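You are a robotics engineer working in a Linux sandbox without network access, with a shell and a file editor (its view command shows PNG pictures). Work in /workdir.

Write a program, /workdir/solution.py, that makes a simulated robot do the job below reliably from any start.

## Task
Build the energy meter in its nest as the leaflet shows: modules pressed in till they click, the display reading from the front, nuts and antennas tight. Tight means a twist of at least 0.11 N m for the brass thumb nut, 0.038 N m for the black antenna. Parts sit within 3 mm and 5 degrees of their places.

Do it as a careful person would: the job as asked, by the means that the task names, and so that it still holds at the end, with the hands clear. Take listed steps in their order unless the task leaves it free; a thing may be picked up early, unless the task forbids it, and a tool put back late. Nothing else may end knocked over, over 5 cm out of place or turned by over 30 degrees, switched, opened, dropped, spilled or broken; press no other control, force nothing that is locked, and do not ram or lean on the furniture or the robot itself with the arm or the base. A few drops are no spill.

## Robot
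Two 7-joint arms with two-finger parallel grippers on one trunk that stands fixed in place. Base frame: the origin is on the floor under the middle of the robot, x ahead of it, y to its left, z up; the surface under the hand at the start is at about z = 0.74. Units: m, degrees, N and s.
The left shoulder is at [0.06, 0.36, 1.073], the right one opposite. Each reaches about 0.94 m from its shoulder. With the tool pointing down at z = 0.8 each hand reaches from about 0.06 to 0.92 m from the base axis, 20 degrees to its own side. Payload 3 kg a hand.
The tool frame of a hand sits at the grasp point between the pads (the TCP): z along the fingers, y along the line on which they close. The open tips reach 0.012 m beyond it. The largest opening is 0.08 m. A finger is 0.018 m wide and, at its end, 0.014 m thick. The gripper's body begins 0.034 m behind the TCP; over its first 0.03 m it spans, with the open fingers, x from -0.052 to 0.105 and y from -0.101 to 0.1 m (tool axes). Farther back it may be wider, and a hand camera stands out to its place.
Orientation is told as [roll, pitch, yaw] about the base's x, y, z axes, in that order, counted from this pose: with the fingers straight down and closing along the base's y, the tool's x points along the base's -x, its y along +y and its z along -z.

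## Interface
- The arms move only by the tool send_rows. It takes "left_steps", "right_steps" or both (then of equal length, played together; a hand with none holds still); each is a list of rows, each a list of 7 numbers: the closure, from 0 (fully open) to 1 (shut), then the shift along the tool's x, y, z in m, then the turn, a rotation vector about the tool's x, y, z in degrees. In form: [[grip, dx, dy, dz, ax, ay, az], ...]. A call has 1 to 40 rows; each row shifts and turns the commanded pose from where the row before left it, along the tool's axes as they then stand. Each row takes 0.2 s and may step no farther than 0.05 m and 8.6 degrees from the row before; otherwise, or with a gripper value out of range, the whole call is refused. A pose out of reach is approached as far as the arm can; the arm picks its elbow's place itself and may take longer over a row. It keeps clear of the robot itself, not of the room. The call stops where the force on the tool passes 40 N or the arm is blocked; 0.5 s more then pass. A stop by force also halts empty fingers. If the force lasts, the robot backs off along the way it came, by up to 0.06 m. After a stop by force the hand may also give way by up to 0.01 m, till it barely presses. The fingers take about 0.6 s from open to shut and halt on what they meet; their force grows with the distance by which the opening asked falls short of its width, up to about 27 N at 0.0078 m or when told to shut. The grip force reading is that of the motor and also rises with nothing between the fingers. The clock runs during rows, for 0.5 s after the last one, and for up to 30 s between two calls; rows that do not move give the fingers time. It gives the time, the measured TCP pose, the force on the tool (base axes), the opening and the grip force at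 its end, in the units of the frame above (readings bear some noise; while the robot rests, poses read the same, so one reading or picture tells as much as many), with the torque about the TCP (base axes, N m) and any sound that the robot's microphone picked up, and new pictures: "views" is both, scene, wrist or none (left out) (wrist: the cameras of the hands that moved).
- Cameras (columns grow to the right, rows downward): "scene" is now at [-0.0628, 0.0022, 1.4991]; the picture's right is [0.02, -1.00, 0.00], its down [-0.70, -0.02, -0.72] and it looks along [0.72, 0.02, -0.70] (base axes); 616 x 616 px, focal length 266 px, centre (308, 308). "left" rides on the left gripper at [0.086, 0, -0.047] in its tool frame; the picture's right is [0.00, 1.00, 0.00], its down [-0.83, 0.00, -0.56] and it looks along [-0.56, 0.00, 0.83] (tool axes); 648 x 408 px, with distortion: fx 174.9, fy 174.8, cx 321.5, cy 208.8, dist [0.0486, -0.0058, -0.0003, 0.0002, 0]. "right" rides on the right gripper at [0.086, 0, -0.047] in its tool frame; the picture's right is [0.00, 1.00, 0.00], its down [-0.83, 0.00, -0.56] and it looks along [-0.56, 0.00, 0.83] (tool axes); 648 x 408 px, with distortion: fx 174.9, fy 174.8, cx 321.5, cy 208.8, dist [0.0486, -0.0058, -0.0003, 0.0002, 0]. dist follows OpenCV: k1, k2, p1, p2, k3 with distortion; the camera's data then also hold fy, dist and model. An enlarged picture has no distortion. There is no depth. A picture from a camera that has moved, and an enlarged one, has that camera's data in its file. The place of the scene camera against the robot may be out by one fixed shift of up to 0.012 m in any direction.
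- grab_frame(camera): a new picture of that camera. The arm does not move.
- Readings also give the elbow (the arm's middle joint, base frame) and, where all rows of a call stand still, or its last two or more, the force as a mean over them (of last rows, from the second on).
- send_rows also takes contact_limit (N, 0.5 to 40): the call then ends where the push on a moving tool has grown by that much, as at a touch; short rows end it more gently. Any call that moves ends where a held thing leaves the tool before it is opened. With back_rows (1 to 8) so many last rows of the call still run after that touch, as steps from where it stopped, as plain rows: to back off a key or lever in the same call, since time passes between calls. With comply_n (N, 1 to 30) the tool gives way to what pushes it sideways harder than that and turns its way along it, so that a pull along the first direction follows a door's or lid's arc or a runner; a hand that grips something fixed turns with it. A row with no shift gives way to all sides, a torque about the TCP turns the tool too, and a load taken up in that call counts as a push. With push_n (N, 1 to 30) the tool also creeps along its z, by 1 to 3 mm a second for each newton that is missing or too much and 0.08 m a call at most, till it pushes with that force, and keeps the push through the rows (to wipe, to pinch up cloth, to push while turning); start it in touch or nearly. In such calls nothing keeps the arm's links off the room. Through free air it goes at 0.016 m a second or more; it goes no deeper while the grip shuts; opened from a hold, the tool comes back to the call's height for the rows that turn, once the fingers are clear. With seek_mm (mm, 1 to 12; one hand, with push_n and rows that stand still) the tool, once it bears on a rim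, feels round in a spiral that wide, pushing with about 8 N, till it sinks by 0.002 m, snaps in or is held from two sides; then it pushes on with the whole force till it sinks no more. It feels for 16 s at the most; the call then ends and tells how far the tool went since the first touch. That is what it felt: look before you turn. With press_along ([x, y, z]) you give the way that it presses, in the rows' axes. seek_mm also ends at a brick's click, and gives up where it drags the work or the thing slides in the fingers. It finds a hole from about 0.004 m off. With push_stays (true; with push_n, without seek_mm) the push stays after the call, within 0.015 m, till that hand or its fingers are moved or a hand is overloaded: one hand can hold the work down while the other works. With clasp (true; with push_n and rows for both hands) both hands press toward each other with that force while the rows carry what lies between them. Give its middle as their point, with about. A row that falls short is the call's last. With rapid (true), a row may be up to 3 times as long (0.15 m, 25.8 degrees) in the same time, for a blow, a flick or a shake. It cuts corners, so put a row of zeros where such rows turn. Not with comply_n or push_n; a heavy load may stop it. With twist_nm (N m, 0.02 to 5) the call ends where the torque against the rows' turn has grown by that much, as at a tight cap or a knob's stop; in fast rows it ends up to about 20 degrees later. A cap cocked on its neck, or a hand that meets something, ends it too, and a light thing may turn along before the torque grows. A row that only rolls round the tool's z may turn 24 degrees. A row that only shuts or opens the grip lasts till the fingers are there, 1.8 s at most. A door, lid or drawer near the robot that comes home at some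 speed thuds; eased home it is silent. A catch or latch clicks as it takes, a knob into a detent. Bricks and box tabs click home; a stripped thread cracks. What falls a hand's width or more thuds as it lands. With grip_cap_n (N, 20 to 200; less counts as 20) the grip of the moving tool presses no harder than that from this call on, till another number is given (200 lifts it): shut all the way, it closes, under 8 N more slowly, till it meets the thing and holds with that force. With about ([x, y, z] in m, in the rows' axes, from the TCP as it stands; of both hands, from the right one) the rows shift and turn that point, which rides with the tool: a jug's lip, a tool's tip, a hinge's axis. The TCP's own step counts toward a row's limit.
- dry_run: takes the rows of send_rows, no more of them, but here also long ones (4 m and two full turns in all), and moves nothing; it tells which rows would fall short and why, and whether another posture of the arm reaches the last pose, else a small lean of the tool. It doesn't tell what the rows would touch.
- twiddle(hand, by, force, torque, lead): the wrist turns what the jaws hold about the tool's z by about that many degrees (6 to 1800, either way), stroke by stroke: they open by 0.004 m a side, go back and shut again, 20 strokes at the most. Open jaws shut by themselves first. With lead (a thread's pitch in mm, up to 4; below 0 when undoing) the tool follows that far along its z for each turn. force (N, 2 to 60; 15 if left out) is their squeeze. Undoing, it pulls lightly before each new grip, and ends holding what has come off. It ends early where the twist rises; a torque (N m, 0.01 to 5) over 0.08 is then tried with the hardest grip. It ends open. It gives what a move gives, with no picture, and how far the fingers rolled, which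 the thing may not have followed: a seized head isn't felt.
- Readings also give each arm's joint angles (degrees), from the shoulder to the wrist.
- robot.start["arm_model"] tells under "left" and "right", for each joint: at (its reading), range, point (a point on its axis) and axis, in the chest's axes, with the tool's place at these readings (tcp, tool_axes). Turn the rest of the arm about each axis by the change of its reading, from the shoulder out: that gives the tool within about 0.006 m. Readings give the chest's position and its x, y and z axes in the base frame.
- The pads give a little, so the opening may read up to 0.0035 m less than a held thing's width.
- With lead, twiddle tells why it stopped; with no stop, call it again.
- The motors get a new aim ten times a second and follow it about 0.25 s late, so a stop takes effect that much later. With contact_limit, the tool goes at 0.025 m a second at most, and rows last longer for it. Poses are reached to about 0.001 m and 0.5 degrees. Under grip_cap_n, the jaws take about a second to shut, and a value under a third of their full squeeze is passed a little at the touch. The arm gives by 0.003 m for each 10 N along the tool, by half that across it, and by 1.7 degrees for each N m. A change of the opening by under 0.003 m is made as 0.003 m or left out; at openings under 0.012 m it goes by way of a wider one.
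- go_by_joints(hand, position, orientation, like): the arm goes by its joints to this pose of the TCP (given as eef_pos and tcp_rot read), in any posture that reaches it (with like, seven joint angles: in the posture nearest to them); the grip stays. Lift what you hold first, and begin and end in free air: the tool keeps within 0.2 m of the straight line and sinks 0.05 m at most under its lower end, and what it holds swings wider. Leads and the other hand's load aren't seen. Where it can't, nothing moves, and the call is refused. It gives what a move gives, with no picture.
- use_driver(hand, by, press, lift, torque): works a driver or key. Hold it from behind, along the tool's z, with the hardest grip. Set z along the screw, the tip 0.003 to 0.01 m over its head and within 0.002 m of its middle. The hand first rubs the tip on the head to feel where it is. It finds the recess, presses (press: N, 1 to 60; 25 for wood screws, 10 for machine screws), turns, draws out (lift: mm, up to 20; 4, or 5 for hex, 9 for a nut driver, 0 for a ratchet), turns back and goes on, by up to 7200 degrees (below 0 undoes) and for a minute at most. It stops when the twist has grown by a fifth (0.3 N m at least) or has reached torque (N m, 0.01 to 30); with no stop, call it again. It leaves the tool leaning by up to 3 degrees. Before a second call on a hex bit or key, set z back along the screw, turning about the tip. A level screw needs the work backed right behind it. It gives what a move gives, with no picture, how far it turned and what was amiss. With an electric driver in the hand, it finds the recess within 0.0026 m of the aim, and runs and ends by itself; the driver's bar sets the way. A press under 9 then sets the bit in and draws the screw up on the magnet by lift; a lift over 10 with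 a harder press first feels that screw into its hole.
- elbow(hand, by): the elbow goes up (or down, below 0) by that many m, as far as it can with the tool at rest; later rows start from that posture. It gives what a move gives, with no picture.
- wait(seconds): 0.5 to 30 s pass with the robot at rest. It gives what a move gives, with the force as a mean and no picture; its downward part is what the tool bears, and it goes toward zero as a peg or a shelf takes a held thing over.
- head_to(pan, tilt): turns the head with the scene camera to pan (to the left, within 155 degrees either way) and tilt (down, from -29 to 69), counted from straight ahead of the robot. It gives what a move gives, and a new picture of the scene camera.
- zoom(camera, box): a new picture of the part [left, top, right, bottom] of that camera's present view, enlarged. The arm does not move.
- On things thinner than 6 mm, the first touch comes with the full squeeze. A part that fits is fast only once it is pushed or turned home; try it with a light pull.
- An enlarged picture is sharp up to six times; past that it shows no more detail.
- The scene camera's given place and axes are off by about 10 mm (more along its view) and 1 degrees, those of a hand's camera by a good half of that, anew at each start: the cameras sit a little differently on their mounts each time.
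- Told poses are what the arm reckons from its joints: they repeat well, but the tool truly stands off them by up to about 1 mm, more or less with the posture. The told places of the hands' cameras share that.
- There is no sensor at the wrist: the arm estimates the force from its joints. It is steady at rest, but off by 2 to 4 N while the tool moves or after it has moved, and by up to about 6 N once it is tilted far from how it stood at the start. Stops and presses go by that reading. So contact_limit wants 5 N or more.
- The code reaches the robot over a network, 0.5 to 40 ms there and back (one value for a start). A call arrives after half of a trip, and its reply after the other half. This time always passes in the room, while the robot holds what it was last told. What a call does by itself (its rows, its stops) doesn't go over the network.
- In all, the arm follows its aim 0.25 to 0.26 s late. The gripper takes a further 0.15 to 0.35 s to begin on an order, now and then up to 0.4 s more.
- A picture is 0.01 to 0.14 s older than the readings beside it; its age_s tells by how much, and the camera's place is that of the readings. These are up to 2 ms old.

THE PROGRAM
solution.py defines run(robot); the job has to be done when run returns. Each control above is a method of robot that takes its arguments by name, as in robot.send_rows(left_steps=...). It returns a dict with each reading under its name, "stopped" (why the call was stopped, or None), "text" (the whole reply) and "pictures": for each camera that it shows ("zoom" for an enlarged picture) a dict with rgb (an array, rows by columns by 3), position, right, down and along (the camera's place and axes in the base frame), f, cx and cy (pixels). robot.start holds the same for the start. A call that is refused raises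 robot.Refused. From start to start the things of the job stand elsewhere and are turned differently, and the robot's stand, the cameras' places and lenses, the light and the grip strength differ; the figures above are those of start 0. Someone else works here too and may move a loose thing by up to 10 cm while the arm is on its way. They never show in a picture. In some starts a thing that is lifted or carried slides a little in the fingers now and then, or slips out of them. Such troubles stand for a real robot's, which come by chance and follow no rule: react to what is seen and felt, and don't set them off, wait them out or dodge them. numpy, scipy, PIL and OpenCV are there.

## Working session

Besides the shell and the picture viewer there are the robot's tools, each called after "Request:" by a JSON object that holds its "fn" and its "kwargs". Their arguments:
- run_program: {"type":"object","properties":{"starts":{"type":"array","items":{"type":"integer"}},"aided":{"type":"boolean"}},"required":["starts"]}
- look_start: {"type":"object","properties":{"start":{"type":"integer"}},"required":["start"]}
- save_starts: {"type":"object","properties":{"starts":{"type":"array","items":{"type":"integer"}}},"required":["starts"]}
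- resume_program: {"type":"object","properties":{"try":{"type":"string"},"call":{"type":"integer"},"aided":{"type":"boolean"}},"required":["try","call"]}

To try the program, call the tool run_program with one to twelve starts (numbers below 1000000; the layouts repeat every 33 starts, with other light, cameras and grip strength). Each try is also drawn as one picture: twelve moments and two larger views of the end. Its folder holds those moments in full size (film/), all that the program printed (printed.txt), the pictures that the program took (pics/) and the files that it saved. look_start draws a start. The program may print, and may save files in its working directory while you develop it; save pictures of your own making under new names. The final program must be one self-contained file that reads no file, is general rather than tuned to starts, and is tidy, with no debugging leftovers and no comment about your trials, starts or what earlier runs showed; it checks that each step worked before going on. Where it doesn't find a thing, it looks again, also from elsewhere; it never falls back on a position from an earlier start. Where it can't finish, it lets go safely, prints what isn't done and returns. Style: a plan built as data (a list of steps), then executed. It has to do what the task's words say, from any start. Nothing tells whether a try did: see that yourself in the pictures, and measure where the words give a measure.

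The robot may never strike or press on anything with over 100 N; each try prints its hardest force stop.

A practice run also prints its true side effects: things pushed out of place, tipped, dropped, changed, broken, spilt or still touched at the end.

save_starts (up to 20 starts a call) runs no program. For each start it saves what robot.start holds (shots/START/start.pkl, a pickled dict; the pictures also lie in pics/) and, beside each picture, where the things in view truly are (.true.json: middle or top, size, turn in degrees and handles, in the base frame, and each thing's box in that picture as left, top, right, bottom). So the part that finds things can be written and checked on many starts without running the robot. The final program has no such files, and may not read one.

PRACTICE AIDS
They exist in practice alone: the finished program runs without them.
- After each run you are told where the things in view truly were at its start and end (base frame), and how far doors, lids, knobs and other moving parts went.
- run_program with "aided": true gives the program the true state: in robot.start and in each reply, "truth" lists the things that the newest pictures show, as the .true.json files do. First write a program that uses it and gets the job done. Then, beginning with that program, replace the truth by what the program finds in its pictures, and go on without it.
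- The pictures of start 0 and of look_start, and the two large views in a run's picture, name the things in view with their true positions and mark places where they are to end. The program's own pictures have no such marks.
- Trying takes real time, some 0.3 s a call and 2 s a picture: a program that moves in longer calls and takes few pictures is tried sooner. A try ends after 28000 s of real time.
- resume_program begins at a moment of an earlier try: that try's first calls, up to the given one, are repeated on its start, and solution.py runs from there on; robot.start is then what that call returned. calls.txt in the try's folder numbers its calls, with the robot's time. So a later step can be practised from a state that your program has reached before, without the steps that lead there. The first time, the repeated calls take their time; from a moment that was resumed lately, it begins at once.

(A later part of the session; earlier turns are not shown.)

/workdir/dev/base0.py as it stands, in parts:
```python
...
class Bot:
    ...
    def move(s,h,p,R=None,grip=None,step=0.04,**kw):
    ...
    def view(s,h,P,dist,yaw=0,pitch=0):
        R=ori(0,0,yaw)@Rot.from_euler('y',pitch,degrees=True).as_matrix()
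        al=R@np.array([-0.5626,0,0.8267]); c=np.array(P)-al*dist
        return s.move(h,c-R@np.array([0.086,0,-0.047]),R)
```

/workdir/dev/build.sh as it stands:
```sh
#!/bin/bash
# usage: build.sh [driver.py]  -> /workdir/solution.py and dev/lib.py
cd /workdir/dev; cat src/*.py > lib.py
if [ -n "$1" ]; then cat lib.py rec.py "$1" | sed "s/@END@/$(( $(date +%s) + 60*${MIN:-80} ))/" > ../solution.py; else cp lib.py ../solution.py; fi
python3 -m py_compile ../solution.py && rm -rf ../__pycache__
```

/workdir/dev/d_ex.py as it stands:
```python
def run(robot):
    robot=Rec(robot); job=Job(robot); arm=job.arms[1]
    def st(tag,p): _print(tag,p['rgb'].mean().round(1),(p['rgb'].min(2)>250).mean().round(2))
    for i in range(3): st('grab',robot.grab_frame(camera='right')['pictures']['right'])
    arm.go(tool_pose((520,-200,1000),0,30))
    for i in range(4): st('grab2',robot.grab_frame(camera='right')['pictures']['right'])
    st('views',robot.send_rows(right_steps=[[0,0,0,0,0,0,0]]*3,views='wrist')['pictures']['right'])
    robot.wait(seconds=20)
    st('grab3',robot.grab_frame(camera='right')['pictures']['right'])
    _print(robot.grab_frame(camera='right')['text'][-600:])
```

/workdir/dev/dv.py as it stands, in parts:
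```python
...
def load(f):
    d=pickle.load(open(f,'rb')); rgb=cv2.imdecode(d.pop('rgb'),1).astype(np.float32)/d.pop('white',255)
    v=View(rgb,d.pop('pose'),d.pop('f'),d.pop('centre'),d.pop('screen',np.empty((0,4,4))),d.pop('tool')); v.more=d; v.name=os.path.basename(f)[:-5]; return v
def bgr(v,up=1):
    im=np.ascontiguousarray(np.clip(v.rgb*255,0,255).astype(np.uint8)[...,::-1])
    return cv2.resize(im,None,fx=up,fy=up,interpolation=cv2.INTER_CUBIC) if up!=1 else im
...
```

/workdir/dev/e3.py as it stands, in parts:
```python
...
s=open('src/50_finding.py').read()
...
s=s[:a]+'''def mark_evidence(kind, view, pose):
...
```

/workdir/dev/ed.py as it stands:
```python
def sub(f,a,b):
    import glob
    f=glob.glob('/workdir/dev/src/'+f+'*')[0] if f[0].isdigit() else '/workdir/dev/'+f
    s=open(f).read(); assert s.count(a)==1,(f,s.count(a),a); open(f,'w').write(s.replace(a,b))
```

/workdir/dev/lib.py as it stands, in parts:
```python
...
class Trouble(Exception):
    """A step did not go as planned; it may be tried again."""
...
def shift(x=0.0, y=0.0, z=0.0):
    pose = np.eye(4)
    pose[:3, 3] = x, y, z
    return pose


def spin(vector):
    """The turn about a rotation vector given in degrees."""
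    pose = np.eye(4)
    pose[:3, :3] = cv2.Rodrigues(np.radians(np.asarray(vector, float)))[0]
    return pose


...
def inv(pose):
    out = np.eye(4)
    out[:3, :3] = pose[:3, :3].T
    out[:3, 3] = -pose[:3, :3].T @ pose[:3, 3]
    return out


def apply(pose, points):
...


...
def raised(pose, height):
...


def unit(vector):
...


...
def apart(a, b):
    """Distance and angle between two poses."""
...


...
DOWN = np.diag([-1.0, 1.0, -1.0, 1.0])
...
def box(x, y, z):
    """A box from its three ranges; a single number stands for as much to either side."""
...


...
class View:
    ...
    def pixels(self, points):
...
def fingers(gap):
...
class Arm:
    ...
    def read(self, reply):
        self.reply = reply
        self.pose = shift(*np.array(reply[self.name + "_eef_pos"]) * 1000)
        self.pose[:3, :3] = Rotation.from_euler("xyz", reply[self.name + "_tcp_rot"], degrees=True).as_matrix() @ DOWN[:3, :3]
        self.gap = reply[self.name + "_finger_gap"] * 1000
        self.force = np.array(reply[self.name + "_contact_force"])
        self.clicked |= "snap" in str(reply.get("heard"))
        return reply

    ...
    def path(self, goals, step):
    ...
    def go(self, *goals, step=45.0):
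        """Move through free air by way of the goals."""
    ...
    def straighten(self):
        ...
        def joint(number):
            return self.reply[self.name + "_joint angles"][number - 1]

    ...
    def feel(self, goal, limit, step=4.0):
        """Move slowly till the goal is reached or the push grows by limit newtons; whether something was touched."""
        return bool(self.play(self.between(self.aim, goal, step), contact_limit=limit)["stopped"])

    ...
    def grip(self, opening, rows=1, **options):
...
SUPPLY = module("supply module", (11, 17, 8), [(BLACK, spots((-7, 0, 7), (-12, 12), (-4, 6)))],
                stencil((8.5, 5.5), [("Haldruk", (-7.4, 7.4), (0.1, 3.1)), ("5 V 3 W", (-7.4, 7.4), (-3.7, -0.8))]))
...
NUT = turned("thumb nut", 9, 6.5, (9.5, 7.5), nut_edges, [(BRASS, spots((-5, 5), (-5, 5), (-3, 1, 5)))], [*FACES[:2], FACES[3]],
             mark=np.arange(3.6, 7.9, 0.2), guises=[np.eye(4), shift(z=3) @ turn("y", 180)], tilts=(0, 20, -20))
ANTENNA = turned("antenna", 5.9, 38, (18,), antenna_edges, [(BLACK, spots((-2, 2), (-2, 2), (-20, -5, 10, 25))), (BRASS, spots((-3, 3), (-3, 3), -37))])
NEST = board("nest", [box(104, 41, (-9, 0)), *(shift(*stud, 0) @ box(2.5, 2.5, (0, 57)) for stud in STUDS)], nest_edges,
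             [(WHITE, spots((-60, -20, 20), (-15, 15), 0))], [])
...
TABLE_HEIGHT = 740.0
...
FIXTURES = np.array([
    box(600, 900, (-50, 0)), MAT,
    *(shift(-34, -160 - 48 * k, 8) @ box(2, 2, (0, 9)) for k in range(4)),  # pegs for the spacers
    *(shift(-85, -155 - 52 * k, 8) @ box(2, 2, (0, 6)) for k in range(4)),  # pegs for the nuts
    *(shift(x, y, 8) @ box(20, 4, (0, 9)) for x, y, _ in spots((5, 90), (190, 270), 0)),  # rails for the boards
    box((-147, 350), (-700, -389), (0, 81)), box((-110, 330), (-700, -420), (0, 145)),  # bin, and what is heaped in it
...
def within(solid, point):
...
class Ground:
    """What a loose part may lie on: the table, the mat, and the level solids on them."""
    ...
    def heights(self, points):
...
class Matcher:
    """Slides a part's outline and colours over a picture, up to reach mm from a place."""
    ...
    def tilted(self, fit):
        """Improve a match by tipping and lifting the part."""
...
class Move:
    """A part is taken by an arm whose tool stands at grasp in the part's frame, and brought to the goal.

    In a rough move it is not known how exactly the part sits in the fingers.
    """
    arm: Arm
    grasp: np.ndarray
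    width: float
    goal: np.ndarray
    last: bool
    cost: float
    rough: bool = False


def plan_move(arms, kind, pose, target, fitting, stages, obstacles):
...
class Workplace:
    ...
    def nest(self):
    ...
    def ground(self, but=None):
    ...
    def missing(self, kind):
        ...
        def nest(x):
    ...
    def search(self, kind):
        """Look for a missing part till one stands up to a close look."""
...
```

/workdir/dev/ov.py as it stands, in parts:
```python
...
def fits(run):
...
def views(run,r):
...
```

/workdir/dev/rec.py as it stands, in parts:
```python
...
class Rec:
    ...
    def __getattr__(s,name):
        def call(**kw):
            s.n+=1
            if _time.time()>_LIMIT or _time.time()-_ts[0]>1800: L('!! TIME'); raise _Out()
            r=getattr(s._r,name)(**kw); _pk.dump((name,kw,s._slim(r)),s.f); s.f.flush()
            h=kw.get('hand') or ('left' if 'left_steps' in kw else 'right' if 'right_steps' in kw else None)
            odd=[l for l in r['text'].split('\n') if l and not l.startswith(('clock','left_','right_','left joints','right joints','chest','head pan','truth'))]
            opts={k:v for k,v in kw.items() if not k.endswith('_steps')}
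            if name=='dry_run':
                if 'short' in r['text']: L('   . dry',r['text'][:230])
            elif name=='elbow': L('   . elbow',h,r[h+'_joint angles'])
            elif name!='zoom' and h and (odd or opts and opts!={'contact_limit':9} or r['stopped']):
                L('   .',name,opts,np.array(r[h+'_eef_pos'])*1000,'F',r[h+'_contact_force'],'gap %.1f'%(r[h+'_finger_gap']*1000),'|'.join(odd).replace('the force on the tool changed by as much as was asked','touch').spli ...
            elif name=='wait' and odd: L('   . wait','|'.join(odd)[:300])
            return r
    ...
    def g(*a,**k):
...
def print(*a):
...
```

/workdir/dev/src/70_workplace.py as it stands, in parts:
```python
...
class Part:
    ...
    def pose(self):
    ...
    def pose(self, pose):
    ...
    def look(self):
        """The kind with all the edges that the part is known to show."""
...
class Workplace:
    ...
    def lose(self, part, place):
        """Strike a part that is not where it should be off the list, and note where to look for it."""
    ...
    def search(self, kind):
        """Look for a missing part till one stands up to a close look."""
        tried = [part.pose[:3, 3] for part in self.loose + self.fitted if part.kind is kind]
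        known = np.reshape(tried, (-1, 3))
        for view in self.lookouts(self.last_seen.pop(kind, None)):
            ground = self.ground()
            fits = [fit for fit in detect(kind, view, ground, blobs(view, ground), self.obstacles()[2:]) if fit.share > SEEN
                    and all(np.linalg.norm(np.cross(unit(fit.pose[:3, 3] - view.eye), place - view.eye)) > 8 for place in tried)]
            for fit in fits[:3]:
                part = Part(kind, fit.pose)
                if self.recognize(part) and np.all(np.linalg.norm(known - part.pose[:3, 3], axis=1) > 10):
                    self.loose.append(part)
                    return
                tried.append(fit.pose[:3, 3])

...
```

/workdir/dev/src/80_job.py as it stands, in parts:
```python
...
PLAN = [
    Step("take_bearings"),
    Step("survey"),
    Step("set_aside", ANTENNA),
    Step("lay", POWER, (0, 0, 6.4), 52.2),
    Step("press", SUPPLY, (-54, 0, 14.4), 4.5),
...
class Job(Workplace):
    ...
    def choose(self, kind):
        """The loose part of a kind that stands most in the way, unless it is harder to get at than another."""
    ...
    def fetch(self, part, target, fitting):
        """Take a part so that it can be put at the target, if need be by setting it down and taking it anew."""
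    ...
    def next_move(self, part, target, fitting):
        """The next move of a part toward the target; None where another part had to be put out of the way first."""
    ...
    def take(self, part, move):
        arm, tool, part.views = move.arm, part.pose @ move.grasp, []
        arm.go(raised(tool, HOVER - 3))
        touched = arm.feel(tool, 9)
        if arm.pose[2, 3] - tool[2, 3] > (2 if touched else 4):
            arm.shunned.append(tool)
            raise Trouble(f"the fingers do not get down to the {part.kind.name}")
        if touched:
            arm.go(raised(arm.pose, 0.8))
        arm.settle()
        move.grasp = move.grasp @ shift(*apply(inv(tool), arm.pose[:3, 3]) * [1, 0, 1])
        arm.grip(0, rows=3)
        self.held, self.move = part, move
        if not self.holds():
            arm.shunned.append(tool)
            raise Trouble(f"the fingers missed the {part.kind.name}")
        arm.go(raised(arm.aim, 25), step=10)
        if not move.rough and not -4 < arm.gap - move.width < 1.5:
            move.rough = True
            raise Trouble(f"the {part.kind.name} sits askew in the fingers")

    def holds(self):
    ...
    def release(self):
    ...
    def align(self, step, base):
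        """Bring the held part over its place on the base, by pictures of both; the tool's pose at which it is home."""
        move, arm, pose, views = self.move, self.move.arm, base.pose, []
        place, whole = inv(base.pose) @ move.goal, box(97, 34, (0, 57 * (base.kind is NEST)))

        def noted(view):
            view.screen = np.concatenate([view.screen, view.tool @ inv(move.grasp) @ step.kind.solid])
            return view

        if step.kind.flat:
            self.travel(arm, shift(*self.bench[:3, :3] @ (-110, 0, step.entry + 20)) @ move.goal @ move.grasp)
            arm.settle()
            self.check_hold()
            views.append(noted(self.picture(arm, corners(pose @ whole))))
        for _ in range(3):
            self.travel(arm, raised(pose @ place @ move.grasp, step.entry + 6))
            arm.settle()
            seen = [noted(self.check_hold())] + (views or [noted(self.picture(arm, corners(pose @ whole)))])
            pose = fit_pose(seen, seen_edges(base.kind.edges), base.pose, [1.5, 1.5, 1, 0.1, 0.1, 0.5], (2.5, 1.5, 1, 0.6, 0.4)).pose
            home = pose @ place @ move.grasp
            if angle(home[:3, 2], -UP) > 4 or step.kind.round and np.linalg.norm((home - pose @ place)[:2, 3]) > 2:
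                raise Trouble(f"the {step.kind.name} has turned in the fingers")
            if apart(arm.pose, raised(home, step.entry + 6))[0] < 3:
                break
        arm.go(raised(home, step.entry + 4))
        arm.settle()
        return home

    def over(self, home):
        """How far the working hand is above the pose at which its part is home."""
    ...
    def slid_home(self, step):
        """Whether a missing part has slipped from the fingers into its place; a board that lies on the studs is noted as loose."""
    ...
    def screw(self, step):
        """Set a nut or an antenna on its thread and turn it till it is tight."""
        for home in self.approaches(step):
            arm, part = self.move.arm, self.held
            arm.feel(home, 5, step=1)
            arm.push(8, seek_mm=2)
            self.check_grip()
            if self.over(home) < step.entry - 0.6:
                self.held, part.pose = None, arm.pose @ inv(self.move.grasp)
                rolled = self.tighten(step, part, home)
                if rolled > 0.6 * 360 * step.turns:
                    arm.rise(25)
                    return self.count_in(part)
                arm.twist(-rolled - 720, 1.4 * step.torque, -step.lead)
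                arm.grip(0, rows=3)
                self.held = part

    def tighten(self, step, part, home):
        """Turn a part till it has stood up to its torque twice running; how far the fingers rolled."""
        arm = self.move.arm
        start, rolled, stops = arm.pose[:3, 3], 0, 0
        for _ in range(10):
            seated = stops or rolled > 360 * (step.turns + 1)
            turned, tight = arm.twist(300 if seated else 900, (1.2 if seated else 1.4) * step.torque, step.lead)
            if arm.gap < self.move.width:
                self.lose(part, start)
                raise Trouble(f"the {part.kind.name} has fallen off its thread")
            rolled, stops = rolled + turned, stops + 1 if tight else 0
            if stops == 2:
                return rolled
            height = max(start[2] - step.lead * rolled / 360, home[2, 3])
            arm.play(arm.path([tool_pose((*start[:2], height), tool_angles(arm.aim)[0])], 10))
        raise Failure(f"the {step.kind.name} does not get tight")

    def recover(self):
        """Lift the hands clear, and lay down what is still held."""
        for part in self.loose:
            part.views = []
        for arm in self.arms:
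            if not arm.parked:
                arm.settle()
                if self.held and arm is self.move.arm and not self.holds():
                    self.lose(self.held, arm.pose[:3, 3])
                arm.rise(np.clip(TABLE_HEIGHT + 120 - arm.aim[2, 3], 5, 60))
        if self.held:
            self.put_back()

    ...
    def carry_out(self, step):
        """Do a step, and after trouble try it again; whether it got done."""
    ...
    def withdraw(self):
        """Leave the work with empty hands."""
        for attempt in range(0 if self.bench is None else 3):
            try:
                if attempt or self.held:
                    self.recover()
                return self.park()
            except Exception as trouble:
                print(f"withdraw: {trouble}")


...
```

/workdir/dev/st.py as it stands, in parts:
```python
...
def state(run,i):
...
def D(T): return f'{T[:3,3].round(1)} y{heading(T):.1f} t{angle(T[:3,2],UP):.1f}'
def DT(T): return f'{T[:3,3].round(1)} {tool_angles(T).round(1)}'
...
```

View /tmp/m.png

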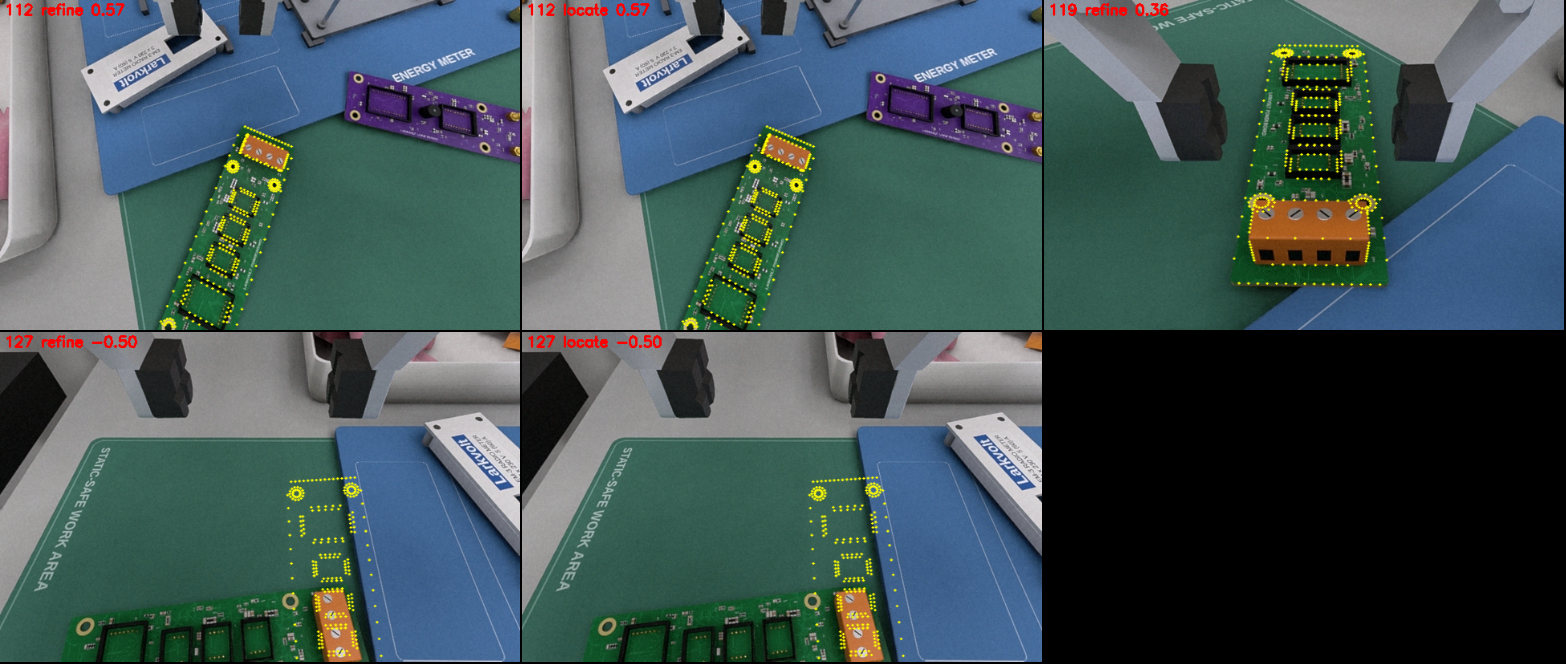

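```bash
cd /workdir/dev; grep slid_hom /workdir/runs/029_start0/log.txt | grep -v '!!' | sed -n 4,9p | cut -c1-100; python3 - <<'E'
from ed import sub
sub('60','''    In a rough move it is not known how exactly the part sits in the fingers.
''','''    In a rough move it is not known how exactly the part sits in the fingers. A move is begun if the part sits
    on its thread already; lifting it would lift the whole meter.
''')
sub('60','''    rough: bool = False
''','''    rough: bool = False
    begun: bool = False
''')
sub('80','''        arm.grip(0, rows=3)
        self.held, self.move = part, move
        if not self.holds():
            arm.shunned.append(tool)
            raise Trouble(f"the fingers missed the {part.kind.name}")
        arm.go(raised(arm.aim, 25), step=10)
''','''        arm.grip(0, rows=3)
        self.held, self.move = part, move
        if not self.holds():
            arm.shunned.append(tool)
            raise Trouble(f"the fingers missed the {part.kind.name}")
        move.begun = part.kind in (NUT, ANTENNA) and move.last and within(move.goal @ box(3, 3, 10), part.pose[:3, 3])
        if not move.begun:
            arm.go(raised(arm.aim, 25), step=10)
''')
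sub('80','''        place, whole = inv(base.pose) @ move.goal, box(97, 34, (0, 57 * (base.kind is NEST)))

        def noted''','''        place, whole = inv(base.pose) @ move.goal, box(97, 34, (0, 57 * (base.kind is NEST)))
        if move.begun:
            return raised(arm.pose, (move.goal - self.held.pose)[2, 3])

        def noted''')
sub('80','''            if self.over(home) < step.entry - 0.6:
''','''            if self.move.begun or self.over(home) < step.entry - 0.6:
''')
sub('80','''                if rolled > 0.6 * 360 * step.turns:
''','''                if self.move.begun or rolled > 0.6 * 360 * step.turns:
''')
sub('80','''                    self.lose(self.held, arm.pose[:3, 3])
                arm.rise''','''                    self.lose(self.held, arm.pose[:3, 3])
                if self.held and self.move.begun:
                    self.release()
                arm.rise''')
sub('80','''        """Leave the work with empty hands."""
        for attempt in range(0 if self.bench is None else 3):
            try:
''','''        """Leave the work with empty hands; what can't be put back is lowered till it touches something."""
        for attempt in range(0 if self.bench is None else 4):
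            try:
                if self.held and attempt > 1:
                    self.move.arm.feel(raised(self.move.arm.aim, TABLE_HEIGHT - self.move.arm.aim[2, 3]), 6)
                    self.release()
''')
sub('70','''        """Look for a missing part till one stands up to a close look."""
        tried = [part.pose[:3, 3] for part in self.loose + self.fitted if part.kind is kind]
        known = np.reshape(tried, (-1, 3))
''','''        """Look for a missing part till one stands up to a close look; at first, none counts that would lie within another thing."""
        tried = [part.pose[:3, 3] for part in self.loose + self.fitted if part.kind is kind]
        taken = [shift(*place) @ box(8, 8, 8) for place in tried]
        if not kind.flat and self.attempt < 6:
            taken += [*raised(self.bench @ FIXTURES[:2], 2), *(some for part in self.loose + self.fitted for some in part.solid)]
''')
sub('70','''np.all(np.linalg.norm(known - part.pose[:3, 3], axis=1) > 10):''','''not within(np.reshape(taken, (-1, 4, 4)), part.pose[:3, 3]):''')
E
grep -n "def search" -A 18 src/70_workplace.py; cat res.sh d_res.py
```

```text
1081 2777s   slid_hom logic board -0.39 [653.3  -1.7 789.9] y-87.6 t0.2 moved [8.65 8.48 1.24]
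1081 2777s   slid_hom logic board 0.54 [650.2 -11.  815.2] y-90.0 t0.1 moved [-0.65  0.04 -0.03]
1088 2793s   slid_hom logic board -0.21 [638.5  -3.7 789.6] y-90.3 t0.5 moved [-6.13  6.43  0.97]
1088 2793s   slid_hom logic board 0.46 [650.5 -10.4 815.2] y-90.0 t0.0 moved [-2.39 -0.08 -0.06]
1094 2801s   slid_hom logic board -0.27 [639.1  -8.2 789.5] y-88.7 t0.2 moved [-5.55  2.02  0.92]
1094 2802s   slid_hom logic board 0.56 [650.1 -10.5 815.3] y-90.0 t0.1 moved [-1.38 -1.34  0.06]
225:    def search(self, kind):
226-        """Look for a missing part till one stands up to a close look; at first, none counts that would lie within another thing."""
227-        tried = [part.pose[:3, 3] for part in self.loose + self.fitted if part.kind is kind]
228-        taken = [shift(*place) @ box(8, 8, 8) for place in tried]
229-        if not kind.flat and self.attempt < 6:
230-            taken += [*raised(self.bench @ FIXTURES[:2], 2), *(some for part in self.loose + self.fitted for some in part.solid)]
231-        for view in self.lookouts(self.last_seen.pop(kind, None)):
232-            ground = self.ground()
233-            fits = [fit for fit in detect(kind, view, ground, blobs(view, ground), self.obstacles()[2:]) if fit.share > SEEN
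234-                    and all(np.linalg.norm(np.cross(unit(fit.pose[:3, 3] - view.eye), place - view.eye)) > 8 for place in tried)]
235-            for fit in fits[:3]:
236-                part = Part(kind, fit.pose)
237-                if self.recognize(part) and not within(np.reshape(taken, (-1, 4, 4)), part.pose[:3, 3]):
238-                    self.loose.append(part)
239-                    return
240-                tried.append(fit.pose[:3, 3])
241-
242-    def handiest(self, place):
243-        """The arms whose cameras work, first the one that gets to a place with more ease."""
#!/bin/bash
# res.sh RUN I J [driver]: build a program that resumes at step I of RUN and stops before J
cd /workdir/dev; sed "s/@RUN@/$1/; s/@I@/$2/g; s/@J@/$3/" ${4:-d_res.py} > /tmp/drv.py; ./build.sh /tmp/drv.py; grep "SNAP $2 " ../runs/$1/log.txt
def run(robot):
    robot=Rec(robot); job=unsnap('/workdir/runs/@RUN@/state_@I@.pkl')
    try: L('RESULT',steps(job,@I@,@J@)); job.withdraw()
    except _Out: pass
```

```bash
cd /workdir/dev; ./build.sh d_ex.py; cat > t_mock.py <<'E'
"""runs steps offline against a kinematic stand-in, with the pictures stubbed; catches slips of the pen"""
import sys,time,traceback
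from st import *
import dv,ov
cv2.setNumThreads(1)
class Mock:
    class Refused(Exception): pass
    def __init__(s,job):
        s.job=job; s.pose={a.name:a.pose.copy() for a in job.arms}; s.gap={a.name:a.gap for a in job.arms}; s.base=job.arms[0].reply; s.width=18; s.n=0; s.rolled=0; s.fail=0
        for a in job.arms: a.robot=s
    def reply(s,**k):
        r=dict(s.base); r.update(stopped=None,text='',heard='snap')
        for n,p in s.pose.items():
            r[n+'_eef_pos']=p[:3,3]/1000; r[n+'_tcp_rot']=Rotation.from_matrix(p[:3,:3]@DOWN[:3,:3]).as_euler('xyz',degrees=True)
            r[n+'_finger_gap']=s.gap[n]/1000; r[n+'_contact_force']=[0,0,0]; r[n+'_joint angles']=[0,0,0,100,0,50,0]
        r.update(k); return r
    def send_rows(s,**k):
        n='left' if 'left_steps' in k else 'right'
        if s.fail and 'contact_limit' not in k and s.job.held and len(k[n+'_steps'])>6: return s.reply(stopped='force')
        for g,*r in k[n+'_steps']:
            s.pose[n]=s.pose[n]@shift(*np.array(r[:3])*1000)@spin(r[3:]); s.gap[n]=max(80*(1-g),s.width-1 if g==1 else 0)
        print('   rows',n,DT(s.pose[n]),'gap %.0f'%s.gap[n],{a:b for a,b in k.items() if 'steps' not in a}); return s.reply()
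    def wait(s,**k): return s.reply()
    def dry_run(s,**k): return s.reply()
    def twiddle(s,hand,by,**k):
        s.rolled+=by; s.gap[hand]=s.width+8; print('   twiddle',by); return s.reply(**{'fingers rolled':by,'stopped':'torque' if s.rolled>1500 else None})
def stub(job):
    job.inspect=lambda p:None; job.look_again=lambda a,p:None; job.catches=0
# a nut on its stud
job=state('029_start4',18); m=Mock(job); stub(job); step=PLAN[18]
nut=job.choose(NUT); nut.pose=job.nest@shift(*step.at)@shift(.5,.3,5.3)
print('NUT',job.carry_out(step),nut in job.fitted)
# what can't be put back
job=state('029_start4',18); m=Mock(job); stub(job); job.check_hold=lambda:0
job.fetch(job.choose(NUT),job.nest@shift(*step.at),True); print(job.move.begun); m.fail=1; job.withdraw(); print('held',job.held)
# boards on the studs
for run,i,n in (('029_start2',3,149),('029_start0',12,1081),('029_start0',3,185),('029_start32',3,133)):
    job=state(run,i); step=PLAN[i]; job.loose=[p for p in job.loose if p.kind is not step.kind]
    v=ov.views(run,[r for r in ov.fits(run) if r['n']==n][0])[0]
    job.regard=lambda part,place,slant: part.views.append(v)
    print(run,job.slid_home(step),job.missing(step.kind),[D(p.pose) for p in job.loose if p.kind is step.kind])
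    for p in job.loose:
        if p.kind is step.kind: job.attempt=1; mv=job.next_move(p,job.nest@shift(*step.at),True); print('  ',mv.arm.name,mv.cost,mv.last,DT(p.pose@mv.grasp))
# the search
job=state('029_start0',4); job.loose=[p for p in job.loose if p.kind is not SUPPLY]; job.attempt=1
v=ov.views('029_start0',[r for r in ov.fits('029_start0') if r['n']==253][0])[0]; job.lookouts=lambda place:[v]
poses=iter([shift(487,-29.6,752.8),shift(644,43.6,772)])
def rec(part): print('  cand',D(part.pose)); part.pose=next(poses); return True
job.recognize=rec; job.search(SUPPLY); print([D(p.pose) for p in job.loose if p.kind is SUPPLY])
E
./p t_mock.py 2>&1 | tail -70
```

```text
   rows left [666.4  40.1 867.1] [-90.  -0.  -0.] gap 24 {}
   rows left [666.5  40.  864.2] [-90.  -0.  -0.] gap 24 {}
   rows left [666.5  40.  827.2] [-90.  -0.  -0.] gap 24 {'contact_limit': 9}
   rows left [666.5  40.  827.2] [-90.  -0.  -0.] gap 17 {}
   rows left [666.4  40.1 821.8] [-90.  -0.  -0.] gap 17 {'contact_limit': 5}
   rows left [666.4  40.1 821.8] [-90.  -0.  -0.] gap 17 {'push_n': 8, 'seek_mm': 2}
   twiddle 900
   rows left [666.4  40.1 821.9] [-90.  -0.   0.] gap 26 {}
   twiddle 900
   rows left [666.4  40.1 821.9] [-90.  -0.   0.] gap 26 {}
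   twiddle 300
   rows left [666.4  40.1 846.9] [-90.  -0.   0.] gap 26 {}
NUT True True
   rows left [ 562.2 -168.4  804.8] [15. -0.  0.] gap 24 {}
   rows left [ 562.3 -168.4  801.9] [15. -0.  0.] gap 24 {}
   rows left [ 562.3 -168.4  764.9] [15. -0.  0.] gap 24 {'contact_limit': 9}
   rows left [ 562.3 -168.4  764.9] [15. -0.  0.] gap 17 {}
   rows left [ 562.3 -168.4  789.9] [15. -0.  0.] gap 17 {}
False
   rows left [ 562.3 -168.4  849.9] [15. -0.  0.] gap 17 {}
withdraw: the left arm was stopped: force
   rows left [ 562.3 -168.4  860. ] [15. -0.  0.] gap 17 {}
withdraw: the left arm was stopped: force
   rows left [ 562.3 -168.4  740. ] [15. -0.  0.] gap 17 {'contact_limit': 6}
   rows left [ 562.3 -168.4  740. ] [15. -0.  0.] gap 24 {}
   rows left [ 562.3 -168.4  765. ] [15. -0.  0.] gap 24 {}
   rows left [ 562.3 -168.4  825. ] [15. -0.  0.] gap 24 {}
   rows left [ 400.  455. 1000.] [ 0. -0.  0.] gap 24 {}
held None
029_start2 False 0 ['[700.3  -9.6 816.2] y-89.8 t0.3']
   left 1.210242615850317 True [700.2   5.4 824. ] [-89.8   0.1  -0.2]
029_start0 False 0 ['[650.1 -11.  815.2] y-90.0 t0.1']
   right 1.0001226676870163 True [650.1   4.  823. ] [90.  -0.1  0. ]
029_start0 True 0 []
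029_start32 False 1 []
  cand [640.7  45.1 774.8] y89.5 t0.0
['[487.  -29.6 752.8] y0.0 t0.0']
```

```bash
cd /workdir/dev; cat > /tmp/v.py <<'E'
import sys; sys.path.insert(0,'/workdir/dev')
from st import *
job=state('029_start0',4)
for p in job.loose: print(p.kind.name,D(p.pose))
E
./p /tmp/v.py; grep detect /workdir/runs/029_start0/log.txt | head -10 | cut -c1-100; ./p ov.py 029_start0 3 520 55-62 detect COVER LOGIC
```

```text
logic board [613.2 215.7 737.9] y33.7 t6.0
cover [511.4  -0.7 755.2] y59.9 t4.2
transformer [ 546.  -375.3  749.1] y58.3 t0.0
transformer [ 634.6 -285.9  754.6] y25.0 t90.0
transformer [781.   35.2 749.6] y33.3 t90.0
thumb nut [ 561.2 -321.   754.1] y0.0 t0.0
thumb nut [ 561.2 -269.2  754.1] y0.0 t0.0
thumb nut [ 561.1 -165.3  754.1] y0.0 t0.0
thumb nut [ 561.1 -217.3  754.1] y0.0 t0.0
antenna [473.8 209.4 777.9] y-134.9 t0.1
antenna [474.5 329.5 778.1] y-164.9 t0.1
supply module [ 745.4 -174.5  755.6] y89.5 t0.0
display [ 673.  -175.9  754.1] y125.3 t0.0
radio module [ 679.  -264.6  753.8] y85.5 t0.0
spacer [ 712.  -329.5  759.6] y0.0 t0.0
spacer [ 673.1 -351.1  759.6] y0.0 t0.0
spacer [ 829.8 -283.7  751.6] y0.0 t0.0
spacer [ 475.4 -211.9  751.6] y0.0 t0.0
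  59  141s   detect power board 32s 0.43
  59  166s   detect logic board 26s 0.50
  59  209s   detect cover 43s 0.74 0.25 0.24
  59  227s   detect transformer 18s 0.88 0.77 0.72
  59  240s   detect thumb nut 13s 0.83 0.82 0.82 0.82
  59  259s   detect antenna 19s 0.81 0.77 0.26 0.21
  59  297s   detect supply module 38s 0.87 0.24 0.23
  59  420s   detect display 123s 0.80 0.63 0.59
  59  457s   detect radio module 37s 0.74 0.52 0.35
  59  468s   detect spacer 11s 0.85 0.84 0.71 0.69 0.51 0.47
2
```

View /tmp/m.png

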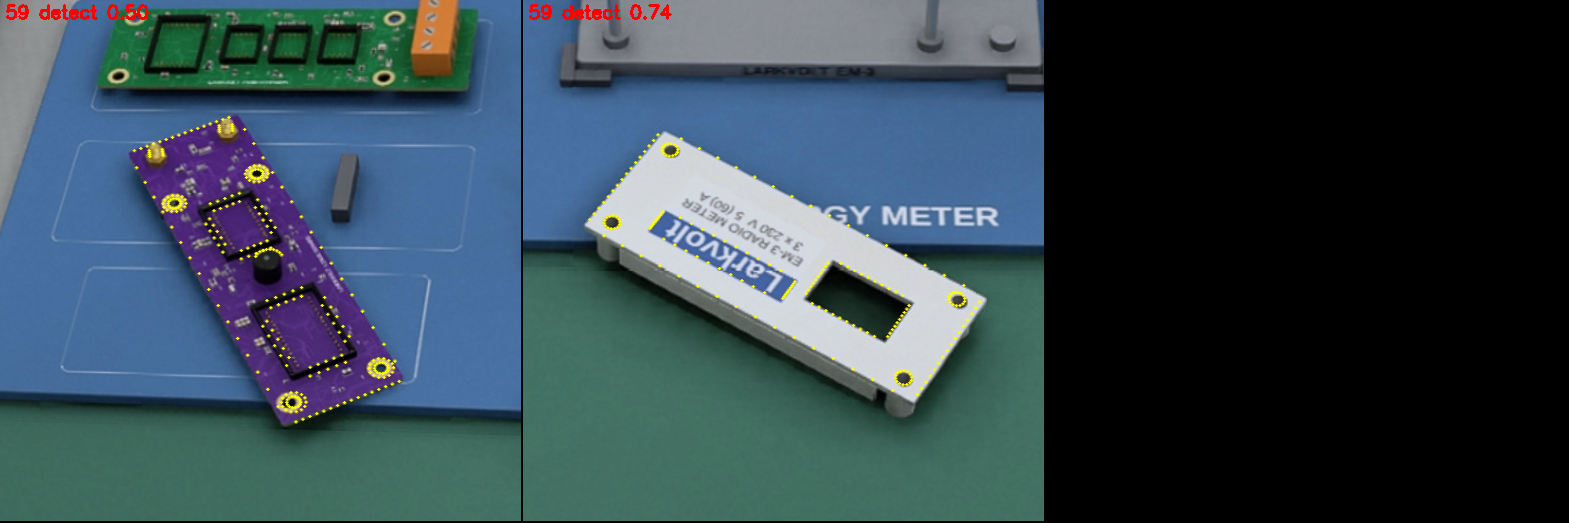

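```bash
cd /workdir/dev; cat > t_sunk.py <<'E'
import sys,glob,os
from ov import *
rows=[]
for d in sorted(glob.glob('/workdir/runs/02[459]_*')):
    run=os.path.basename(d); fs=fits(run)
    for k in ('POWER','LOGIC','COVER'):
        a=[r for r in fs if r['tag']=='detect' and r['kind']==k]; b=[r for r in fs if r['tag']=='locate' and r['kind']==k and r['share']>.3]
        if not a or not b or b[0]['n']<a[0]['n']: continue
        kind=getattr(lib,k); pose=a[0]['pose']; true=b[0]['pose']
        if apart(pose,true)[0]>45: continue
        eye=pickle.load(open(f"{d}/{a[0]['views'][0]}.view",'rb'))['pose'][:3,3]; g=Ground(a[0]['bench'])
        hull=apply(pose,kind.hull); t=unit(eye-pose[:3,3]); sunk=(g.heights(hull)-hull[:,2]).max()
        new=shift(*t/t[2]*max(sunk,0))@pose; new2=shift(*t/t[2]*sunk)@pose
        e=lambda p:np.linalg.norm(apply(p,kind.hull)-apply(true,kind.hull),axis=1).max()
        rows.append((k,e(pose),e(new),e(new2),sunk))
for k in ('POWER','LOGIC','COVER'):
    x=np.array([r[1:] for r in rows if r[0]==k]); print(k,len(x),'median',np.median(x,0),'p90',np.percentile(x,90,axis=0),'max',x.max(0))
E
./p t_sunk.py
```

```text
POWER 32 median [15.07 11.61 12.29  1.57] p90 [28.87 15.08 15.08 15.19] max [216.01 216.01 220.32  22.23]
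LOGIC 28 median [13.92  8.89 10.17  2.04] p90 [20.93 13.74 13.38 14.04] max [28.07 17.68 17.68 21.81]
COVER 27 median [9.6  6.77 6.69 6.04] p90 [17.07 12.21 10.96 11.99] max [23.12 16.75 16.75 15.24]
```

```bash
cd /workdir/dev; python3 - <<'E'
from ed import sub
sub('45','''    def plain(self, point):''','''    def surfaced(self, kind, pose, eye):
        """The pose of a part, drawn toward the eye till it is no longer sunk into the ground."""
        hull, toward = apply(pose, kind.hull), eye - pose[:3, 3]
        return shift(*toward / toward[2] * max((self.heights(hull) - hull[:, 2]).max(), 0)) @ pose

    def plain(self, point):''')
sub('50','''            fit = Matcher(kind, view, fit.pose[:3, 3], 20).tilted(fit)
''','''            fit = Matcher(kind, view, fit.pose[:3, 3], 20).tilted(fit)
            fit.pose = ground.surfaced(kind, fit.pose, view.eye)
''')
E
./build.sh d_ex.py
for r in 16 36 38 40; do echo == $r; grep -B7 -A9 "has been moved\|not where it" /workdir/runs/029_start$r/log.txt | grep -v "fit \|  mark\|elbow\|SNAP\|^!!\|Traceback" | sed 's/ \+/ /g; s/moved \[.*//; s/off \[.*//; s/^ *\([0-9]*\) [0-9]*s/\1/' | cut -c1-120 | head -42; done
```

```text
== 16
259 pushed [646.4 62.3 785.6] [-1.2 -0.5 3.2] True
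261 STEP 6 press transformer
267 locate transformer 0.60 [ 697.9 -286.9 754.9] y-76.3 t90.0 
272 refine transformer 0.01 [ 697. -288.6 756. ] y-83.8 t90.0 
272 !! press transformer: the transformer has been moved 
279 detect transformer 1s 0.67 0.30
283 locate transformer 0.43 [ 749.4 -211.5 755.1] y169.3 t90.0 
288 TRI transformer 2 0.50 [ 749.2 -211.2 755.1] y163.8 t90.0 
293 refine transformer 0.56 [ 750.2 -210.9 755.2] y-59.5 t90.0 
== 36
232 locate transformer 0.67 [ 634.7 -214.6 754.6] y-40.0 t90.0 
237 refine transformer 0.62 [ 635.1 -213.9 755.1] y164.5 t90.0 
237 plan 12s right [ 635.4 -220. 767. ] [92.5 24. 0. ] > [435.3 -93.4 759. ] [30. 24. -0.] w 19.0 last False cost 10.0
243 refine transformer 0.01 [ 633.5 -214.1 754.6] y-8.0 t90.0 
243 !! press transformer: the transformer has been moved 
249 detect transformer 0s 0.46
253 locate transformer 0.62 [ 661.3 -229.7 754.9] y-158.7 t90.0 
257 locate transformer 0.26 [ 785.3 -189.8 746.6] y103.5 t90.0 
262 TRI transformer 2 0.68 [ 782.6 -196.5 755.4] y-147.2 t90.0 
262 plan 5s right [ 783.9 -195.8 765.2] [30.4 12. -0. ] > [441.6 28.9 756.5] [-30. 12. -0.] w 19.0 last False cost 5.4
268 refine transformer 0.84 [ 782.3 -196.8 755.8] y-121.3 t90.0 
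== 38
474 pushed [645.2 11.3 785.5] [ 0.5 -0.9 2.7] True
476 STEP 8 lay spacer
481 locate spacer 0.07 [791.4 70.9 745.6] y89.1 t90.0 
488 TRI spacer 2 0.09 [822.6 53.5 736. ] y-1.2 t138.2 
488 !! lay spacer: the spacer is not where it was seen 
495 slid_hom spacer 0.18 [668.8 119.4 775.1] y-90.0 t0.0 
499 detect spacer 1s 0.85 0.58 0.54 0.30 0.29 0.29
506 locate spacer 0.78 [759.4 -45.8 759.5] y0.0 t0.0 
506 plan 0s right [759.4 -45.8 770.6] [15. -0. 0.] > [666.2 119.7 786. ] [45. 0. 0.] w 12.0 last True cost 1.4
512 refine spacer 0.80 [759.1 -44.6 759.7] y-0.0 t0.0 
--
753 locate_b cover 0.65 [439.6 156.7 757.9] y-30.2 t0.6 
753 locate cover 0.65 [439.6 156.7 757.9] y-30.2 t0.6 
753 plan 0s right [439.6 156.7 762.9] [149.8 0.6 0.1] > [645.1 54.7 811.6] [90. 0. -0.] w 56 last True cost 1.4
762 refine cover -0.69 [439. 156.5 758. ] y-29.6 t0.7 
762 !! lay cover: the cover has been moved 
768 slid_hom cover -0.11 [637.6 49. 805.8] y-90.9 t0.5 
768 slid_hom cover -0.21 [635.1 26.3 831.6] y-90.0 t0.2 
== 40
204 refine transformer 0.45 [757.4 14.3 754.9] y-102.5 t90.0 
204 TRI transformer 2 0.51 [757.6 14.1 754.6] y-114.8 t90.0 
204 plan 4s left [756.2 14.4 764.5] [167.5 12. 0. ] > [ 318.9 -101.1 756.5] [-120. 12. -0.] w 19.0 last False cost 5.3
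211 refine transformer 0.00 [757.9 14.1 754.6] y-93.2 t90.0 
211 !! press transformer: the transformer has been moved 
218 detect transformer 0s 0.36
222 locate transformer 0.62 [713.9 -22. 754.6] y126.3 t90.0 
227 refine transformer 0.50 [713.9 -21.6 754.8] y-88.4 t90.0 
227 TRI transformer 2 0.56 [713.9 -21.9 754.6] y-66.7 t90.0 
227 plan 7s left [713.9 -21.9 764.6] [-12.1 0. -0. ] > [319.6 -99.8 756.6] [-90. 0. 0.] w 19.0 last False cost 5.3
--
549 . send_rows {'push_n': 28, 'seek_mm': 3} [643.8 114.7 786.1] F [1.5, 1.0, 1.5] gap 19.0 the right tool went since th
549 pushed [643.8 114.7 786.1] [1.5 1. 1.5] True
551 STEP 8 lay spacer
558 locate spacer 0.07 [806.6 138.4 745.6] y-91.0 t90.0 
563 TRI spacer 2 0.13 [817.7 162.9 717.8] y-4.8 t52.4 
563 !! lay spacer: the spacer is not where it was seen 
570 slid_hom spacer 0.18 [668. 219.8 775.1] y-90.0 t0.0 
574 detect spacer 1s 0.47 0.45 0.43 0.35 0.34 0.33
578 locate spacer 0.10 [650.6 194.3 785.1] y5.0 t90.0 
582 TRI spacer 2 0.08 [642.3 193.1 776.7] y-94.6 t77.8 
586 locate spacer 0.37 [672.8 232.2 762.6] y2.4 t90.0 
590 TRI spacer 2 0.32 [673.1 237.2 750. ] y-4.1 t101.3 
594 refine spacer 0.47 [671.4 236.7 749.8] y-3.9 t101.4 
594 TRI spacer 3 0.37 [673.2 236.9 749.1] y-4.0 t100.8 
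599 refine spacer 0.21 [673.6 237. 749. ] y-4.0 t100.8 
599 TRI spacer 3 0.23 [673.3 237.3 749.1] y-3.3 t100.8 
599 !! lay spacer: the spacer has been moved 
605 slid_hom spacer 0.08 [665.6 222.8 775.3] y-90.0 t0.0 
609 detect spacer 2s 0.53 0.47 0.45 0.38 0.37 0.35
614 locate spacer 0.28 [621.9 49.6 762.6] y-87.3 t90.0 
619 TRI spacer 2 0.25 [615.4 43.8 745.4] y-167.0 t69.4 
624 locate spacer 0.11 [619.5 236.1 762.6] y12.4 t90.0 
628 TRI spacer 2 0.20 [617.1 235.7 752.2] y8.2 t92.1 
```

```bash
cd /workdir/dev; W=120 ./lq 029_start40 605 720 | head -50; cat > /tmp/v.py <<'E'
import sys; sys.path.insert(0,'/workdir/dev')
from ov import *
ims=[]
for run in ('029_start38','029_start40'):
    rs=[r for r in fits(run) if r['tag']=='detect' and r['n']<70]
    v=views(run,rs[0])[0]; im=bgr(v)
    for r in rs:
        if r['kind'] in('POWER','LOGIC','COVER'): continue
        p=v.pixels(r['pose'][:3,3]).astype(int).tolist(); cv2.circle(im,tuple(p),22,(0,0,255),1); cv2.putText(im,r['kind'][:3]+'%.2f'%r['share'],(p[0]-30,p[1]-24),0,.5,(0,0,255),1)
    a,b=v.pixels(apply(rs[0]['bench'],[(250,100,0),(-250,-420,0)])).astype(int); im=im[max(a[1],0):b[1],a[0]-50:b[0]]
    ims.append(cv2.resize(im,None,fx=900/im.shape[1],fy=900/im.shape[1]))
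h=min(i.shape[0] for i in ims); cv2.imwrite('/tmp/m.png',np.hstack([i[:h] for i in ims]))
E
./p /tmp/v.py
```

```text
605 slid_hom spacer 0.08 [665.6 222.8 775.3] y-90 t0 
609 detect spacer 2s 0.53 0.47 0.45 0.38 0.37 0.35
614 locate spacer 0.28 [621.9 49.6 762.6] y-87.3 t90 
619 TRI spacer 2 0.25 [615.4 43.8 745.4] y-167 t69.4 
624 locate spacer 0.11 [619.5 236.1 762.6] y12.4 t90 
628 TRI spacer 2 0.20 [617.1 235.7 752.2] y8.2 t92.1 
633 locate spacer 0.11 [645.3 190.9 785 ] y-78.6 t90 
638 TRI spacer 2 0.08 [642.5 192 777.4] y-86.3 t87.5 
647 detect spacer 4s 0.70 0.59 0.56 0.51 0.48 0.47
651 locate spacer 0.83 [813.1 -221.7 751.7] y-0 t0 
656 locate spacer 0.56 [416.7 -23.4 751.6] y-0 t0 
656 plan 0s left [416.7 -23.4 762.6] [-90 -0 0] > [665.7 220.1 786 ] [-90 0 -0] w 12 last True cost 1.5
664 refine spacer 0.68 [415.7 -22.6 751.7] y-0 t0 
673 hold spacer 0.77 [665 220.1 832.4] y-0 t0.3 
676 home [665.2 220 786.1] [-89.9 -0.1 -0 ]
677  cl10 [665.3 220.5 831.8] gap 10.9 
679  cl10 [665.2 220.1 786.5] gap 10.9 
684 check_pl spacer 0.55 [665.1 220.4 775.6] y-0 t0 
684 STEP 9 lay spacer
688 locate spacer 0.53 [416.9 -105.1 751.6] y-0 t0 
688 plan 0s left [416.9 -105.1 762.6] [-105 0 -0] > [623.7 220.1 786 ] [-90 0 0] w 12 last True cost 1.2
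694 refine spacer 0.68 [416.5 -104.7 751.6] y-0 t0 
703 hold spacer 0.75 [623.2 220.4 831.5] y15 t0.2 
706 home [623.2 220.6 785.8] [-90 -0 0]
707  cl10 [623.5 220.7 831.3] gap 11 
709  cl10 [623.5 220.1 786 ] gap 11 
714 check_pl spacer 0.55 [623.4 220.1 775.7] y15 t0 
714 STEP 10 lay spacer
720 locate spacer 0.35 [781.2 -202.2 751.7] y0 t0 
```

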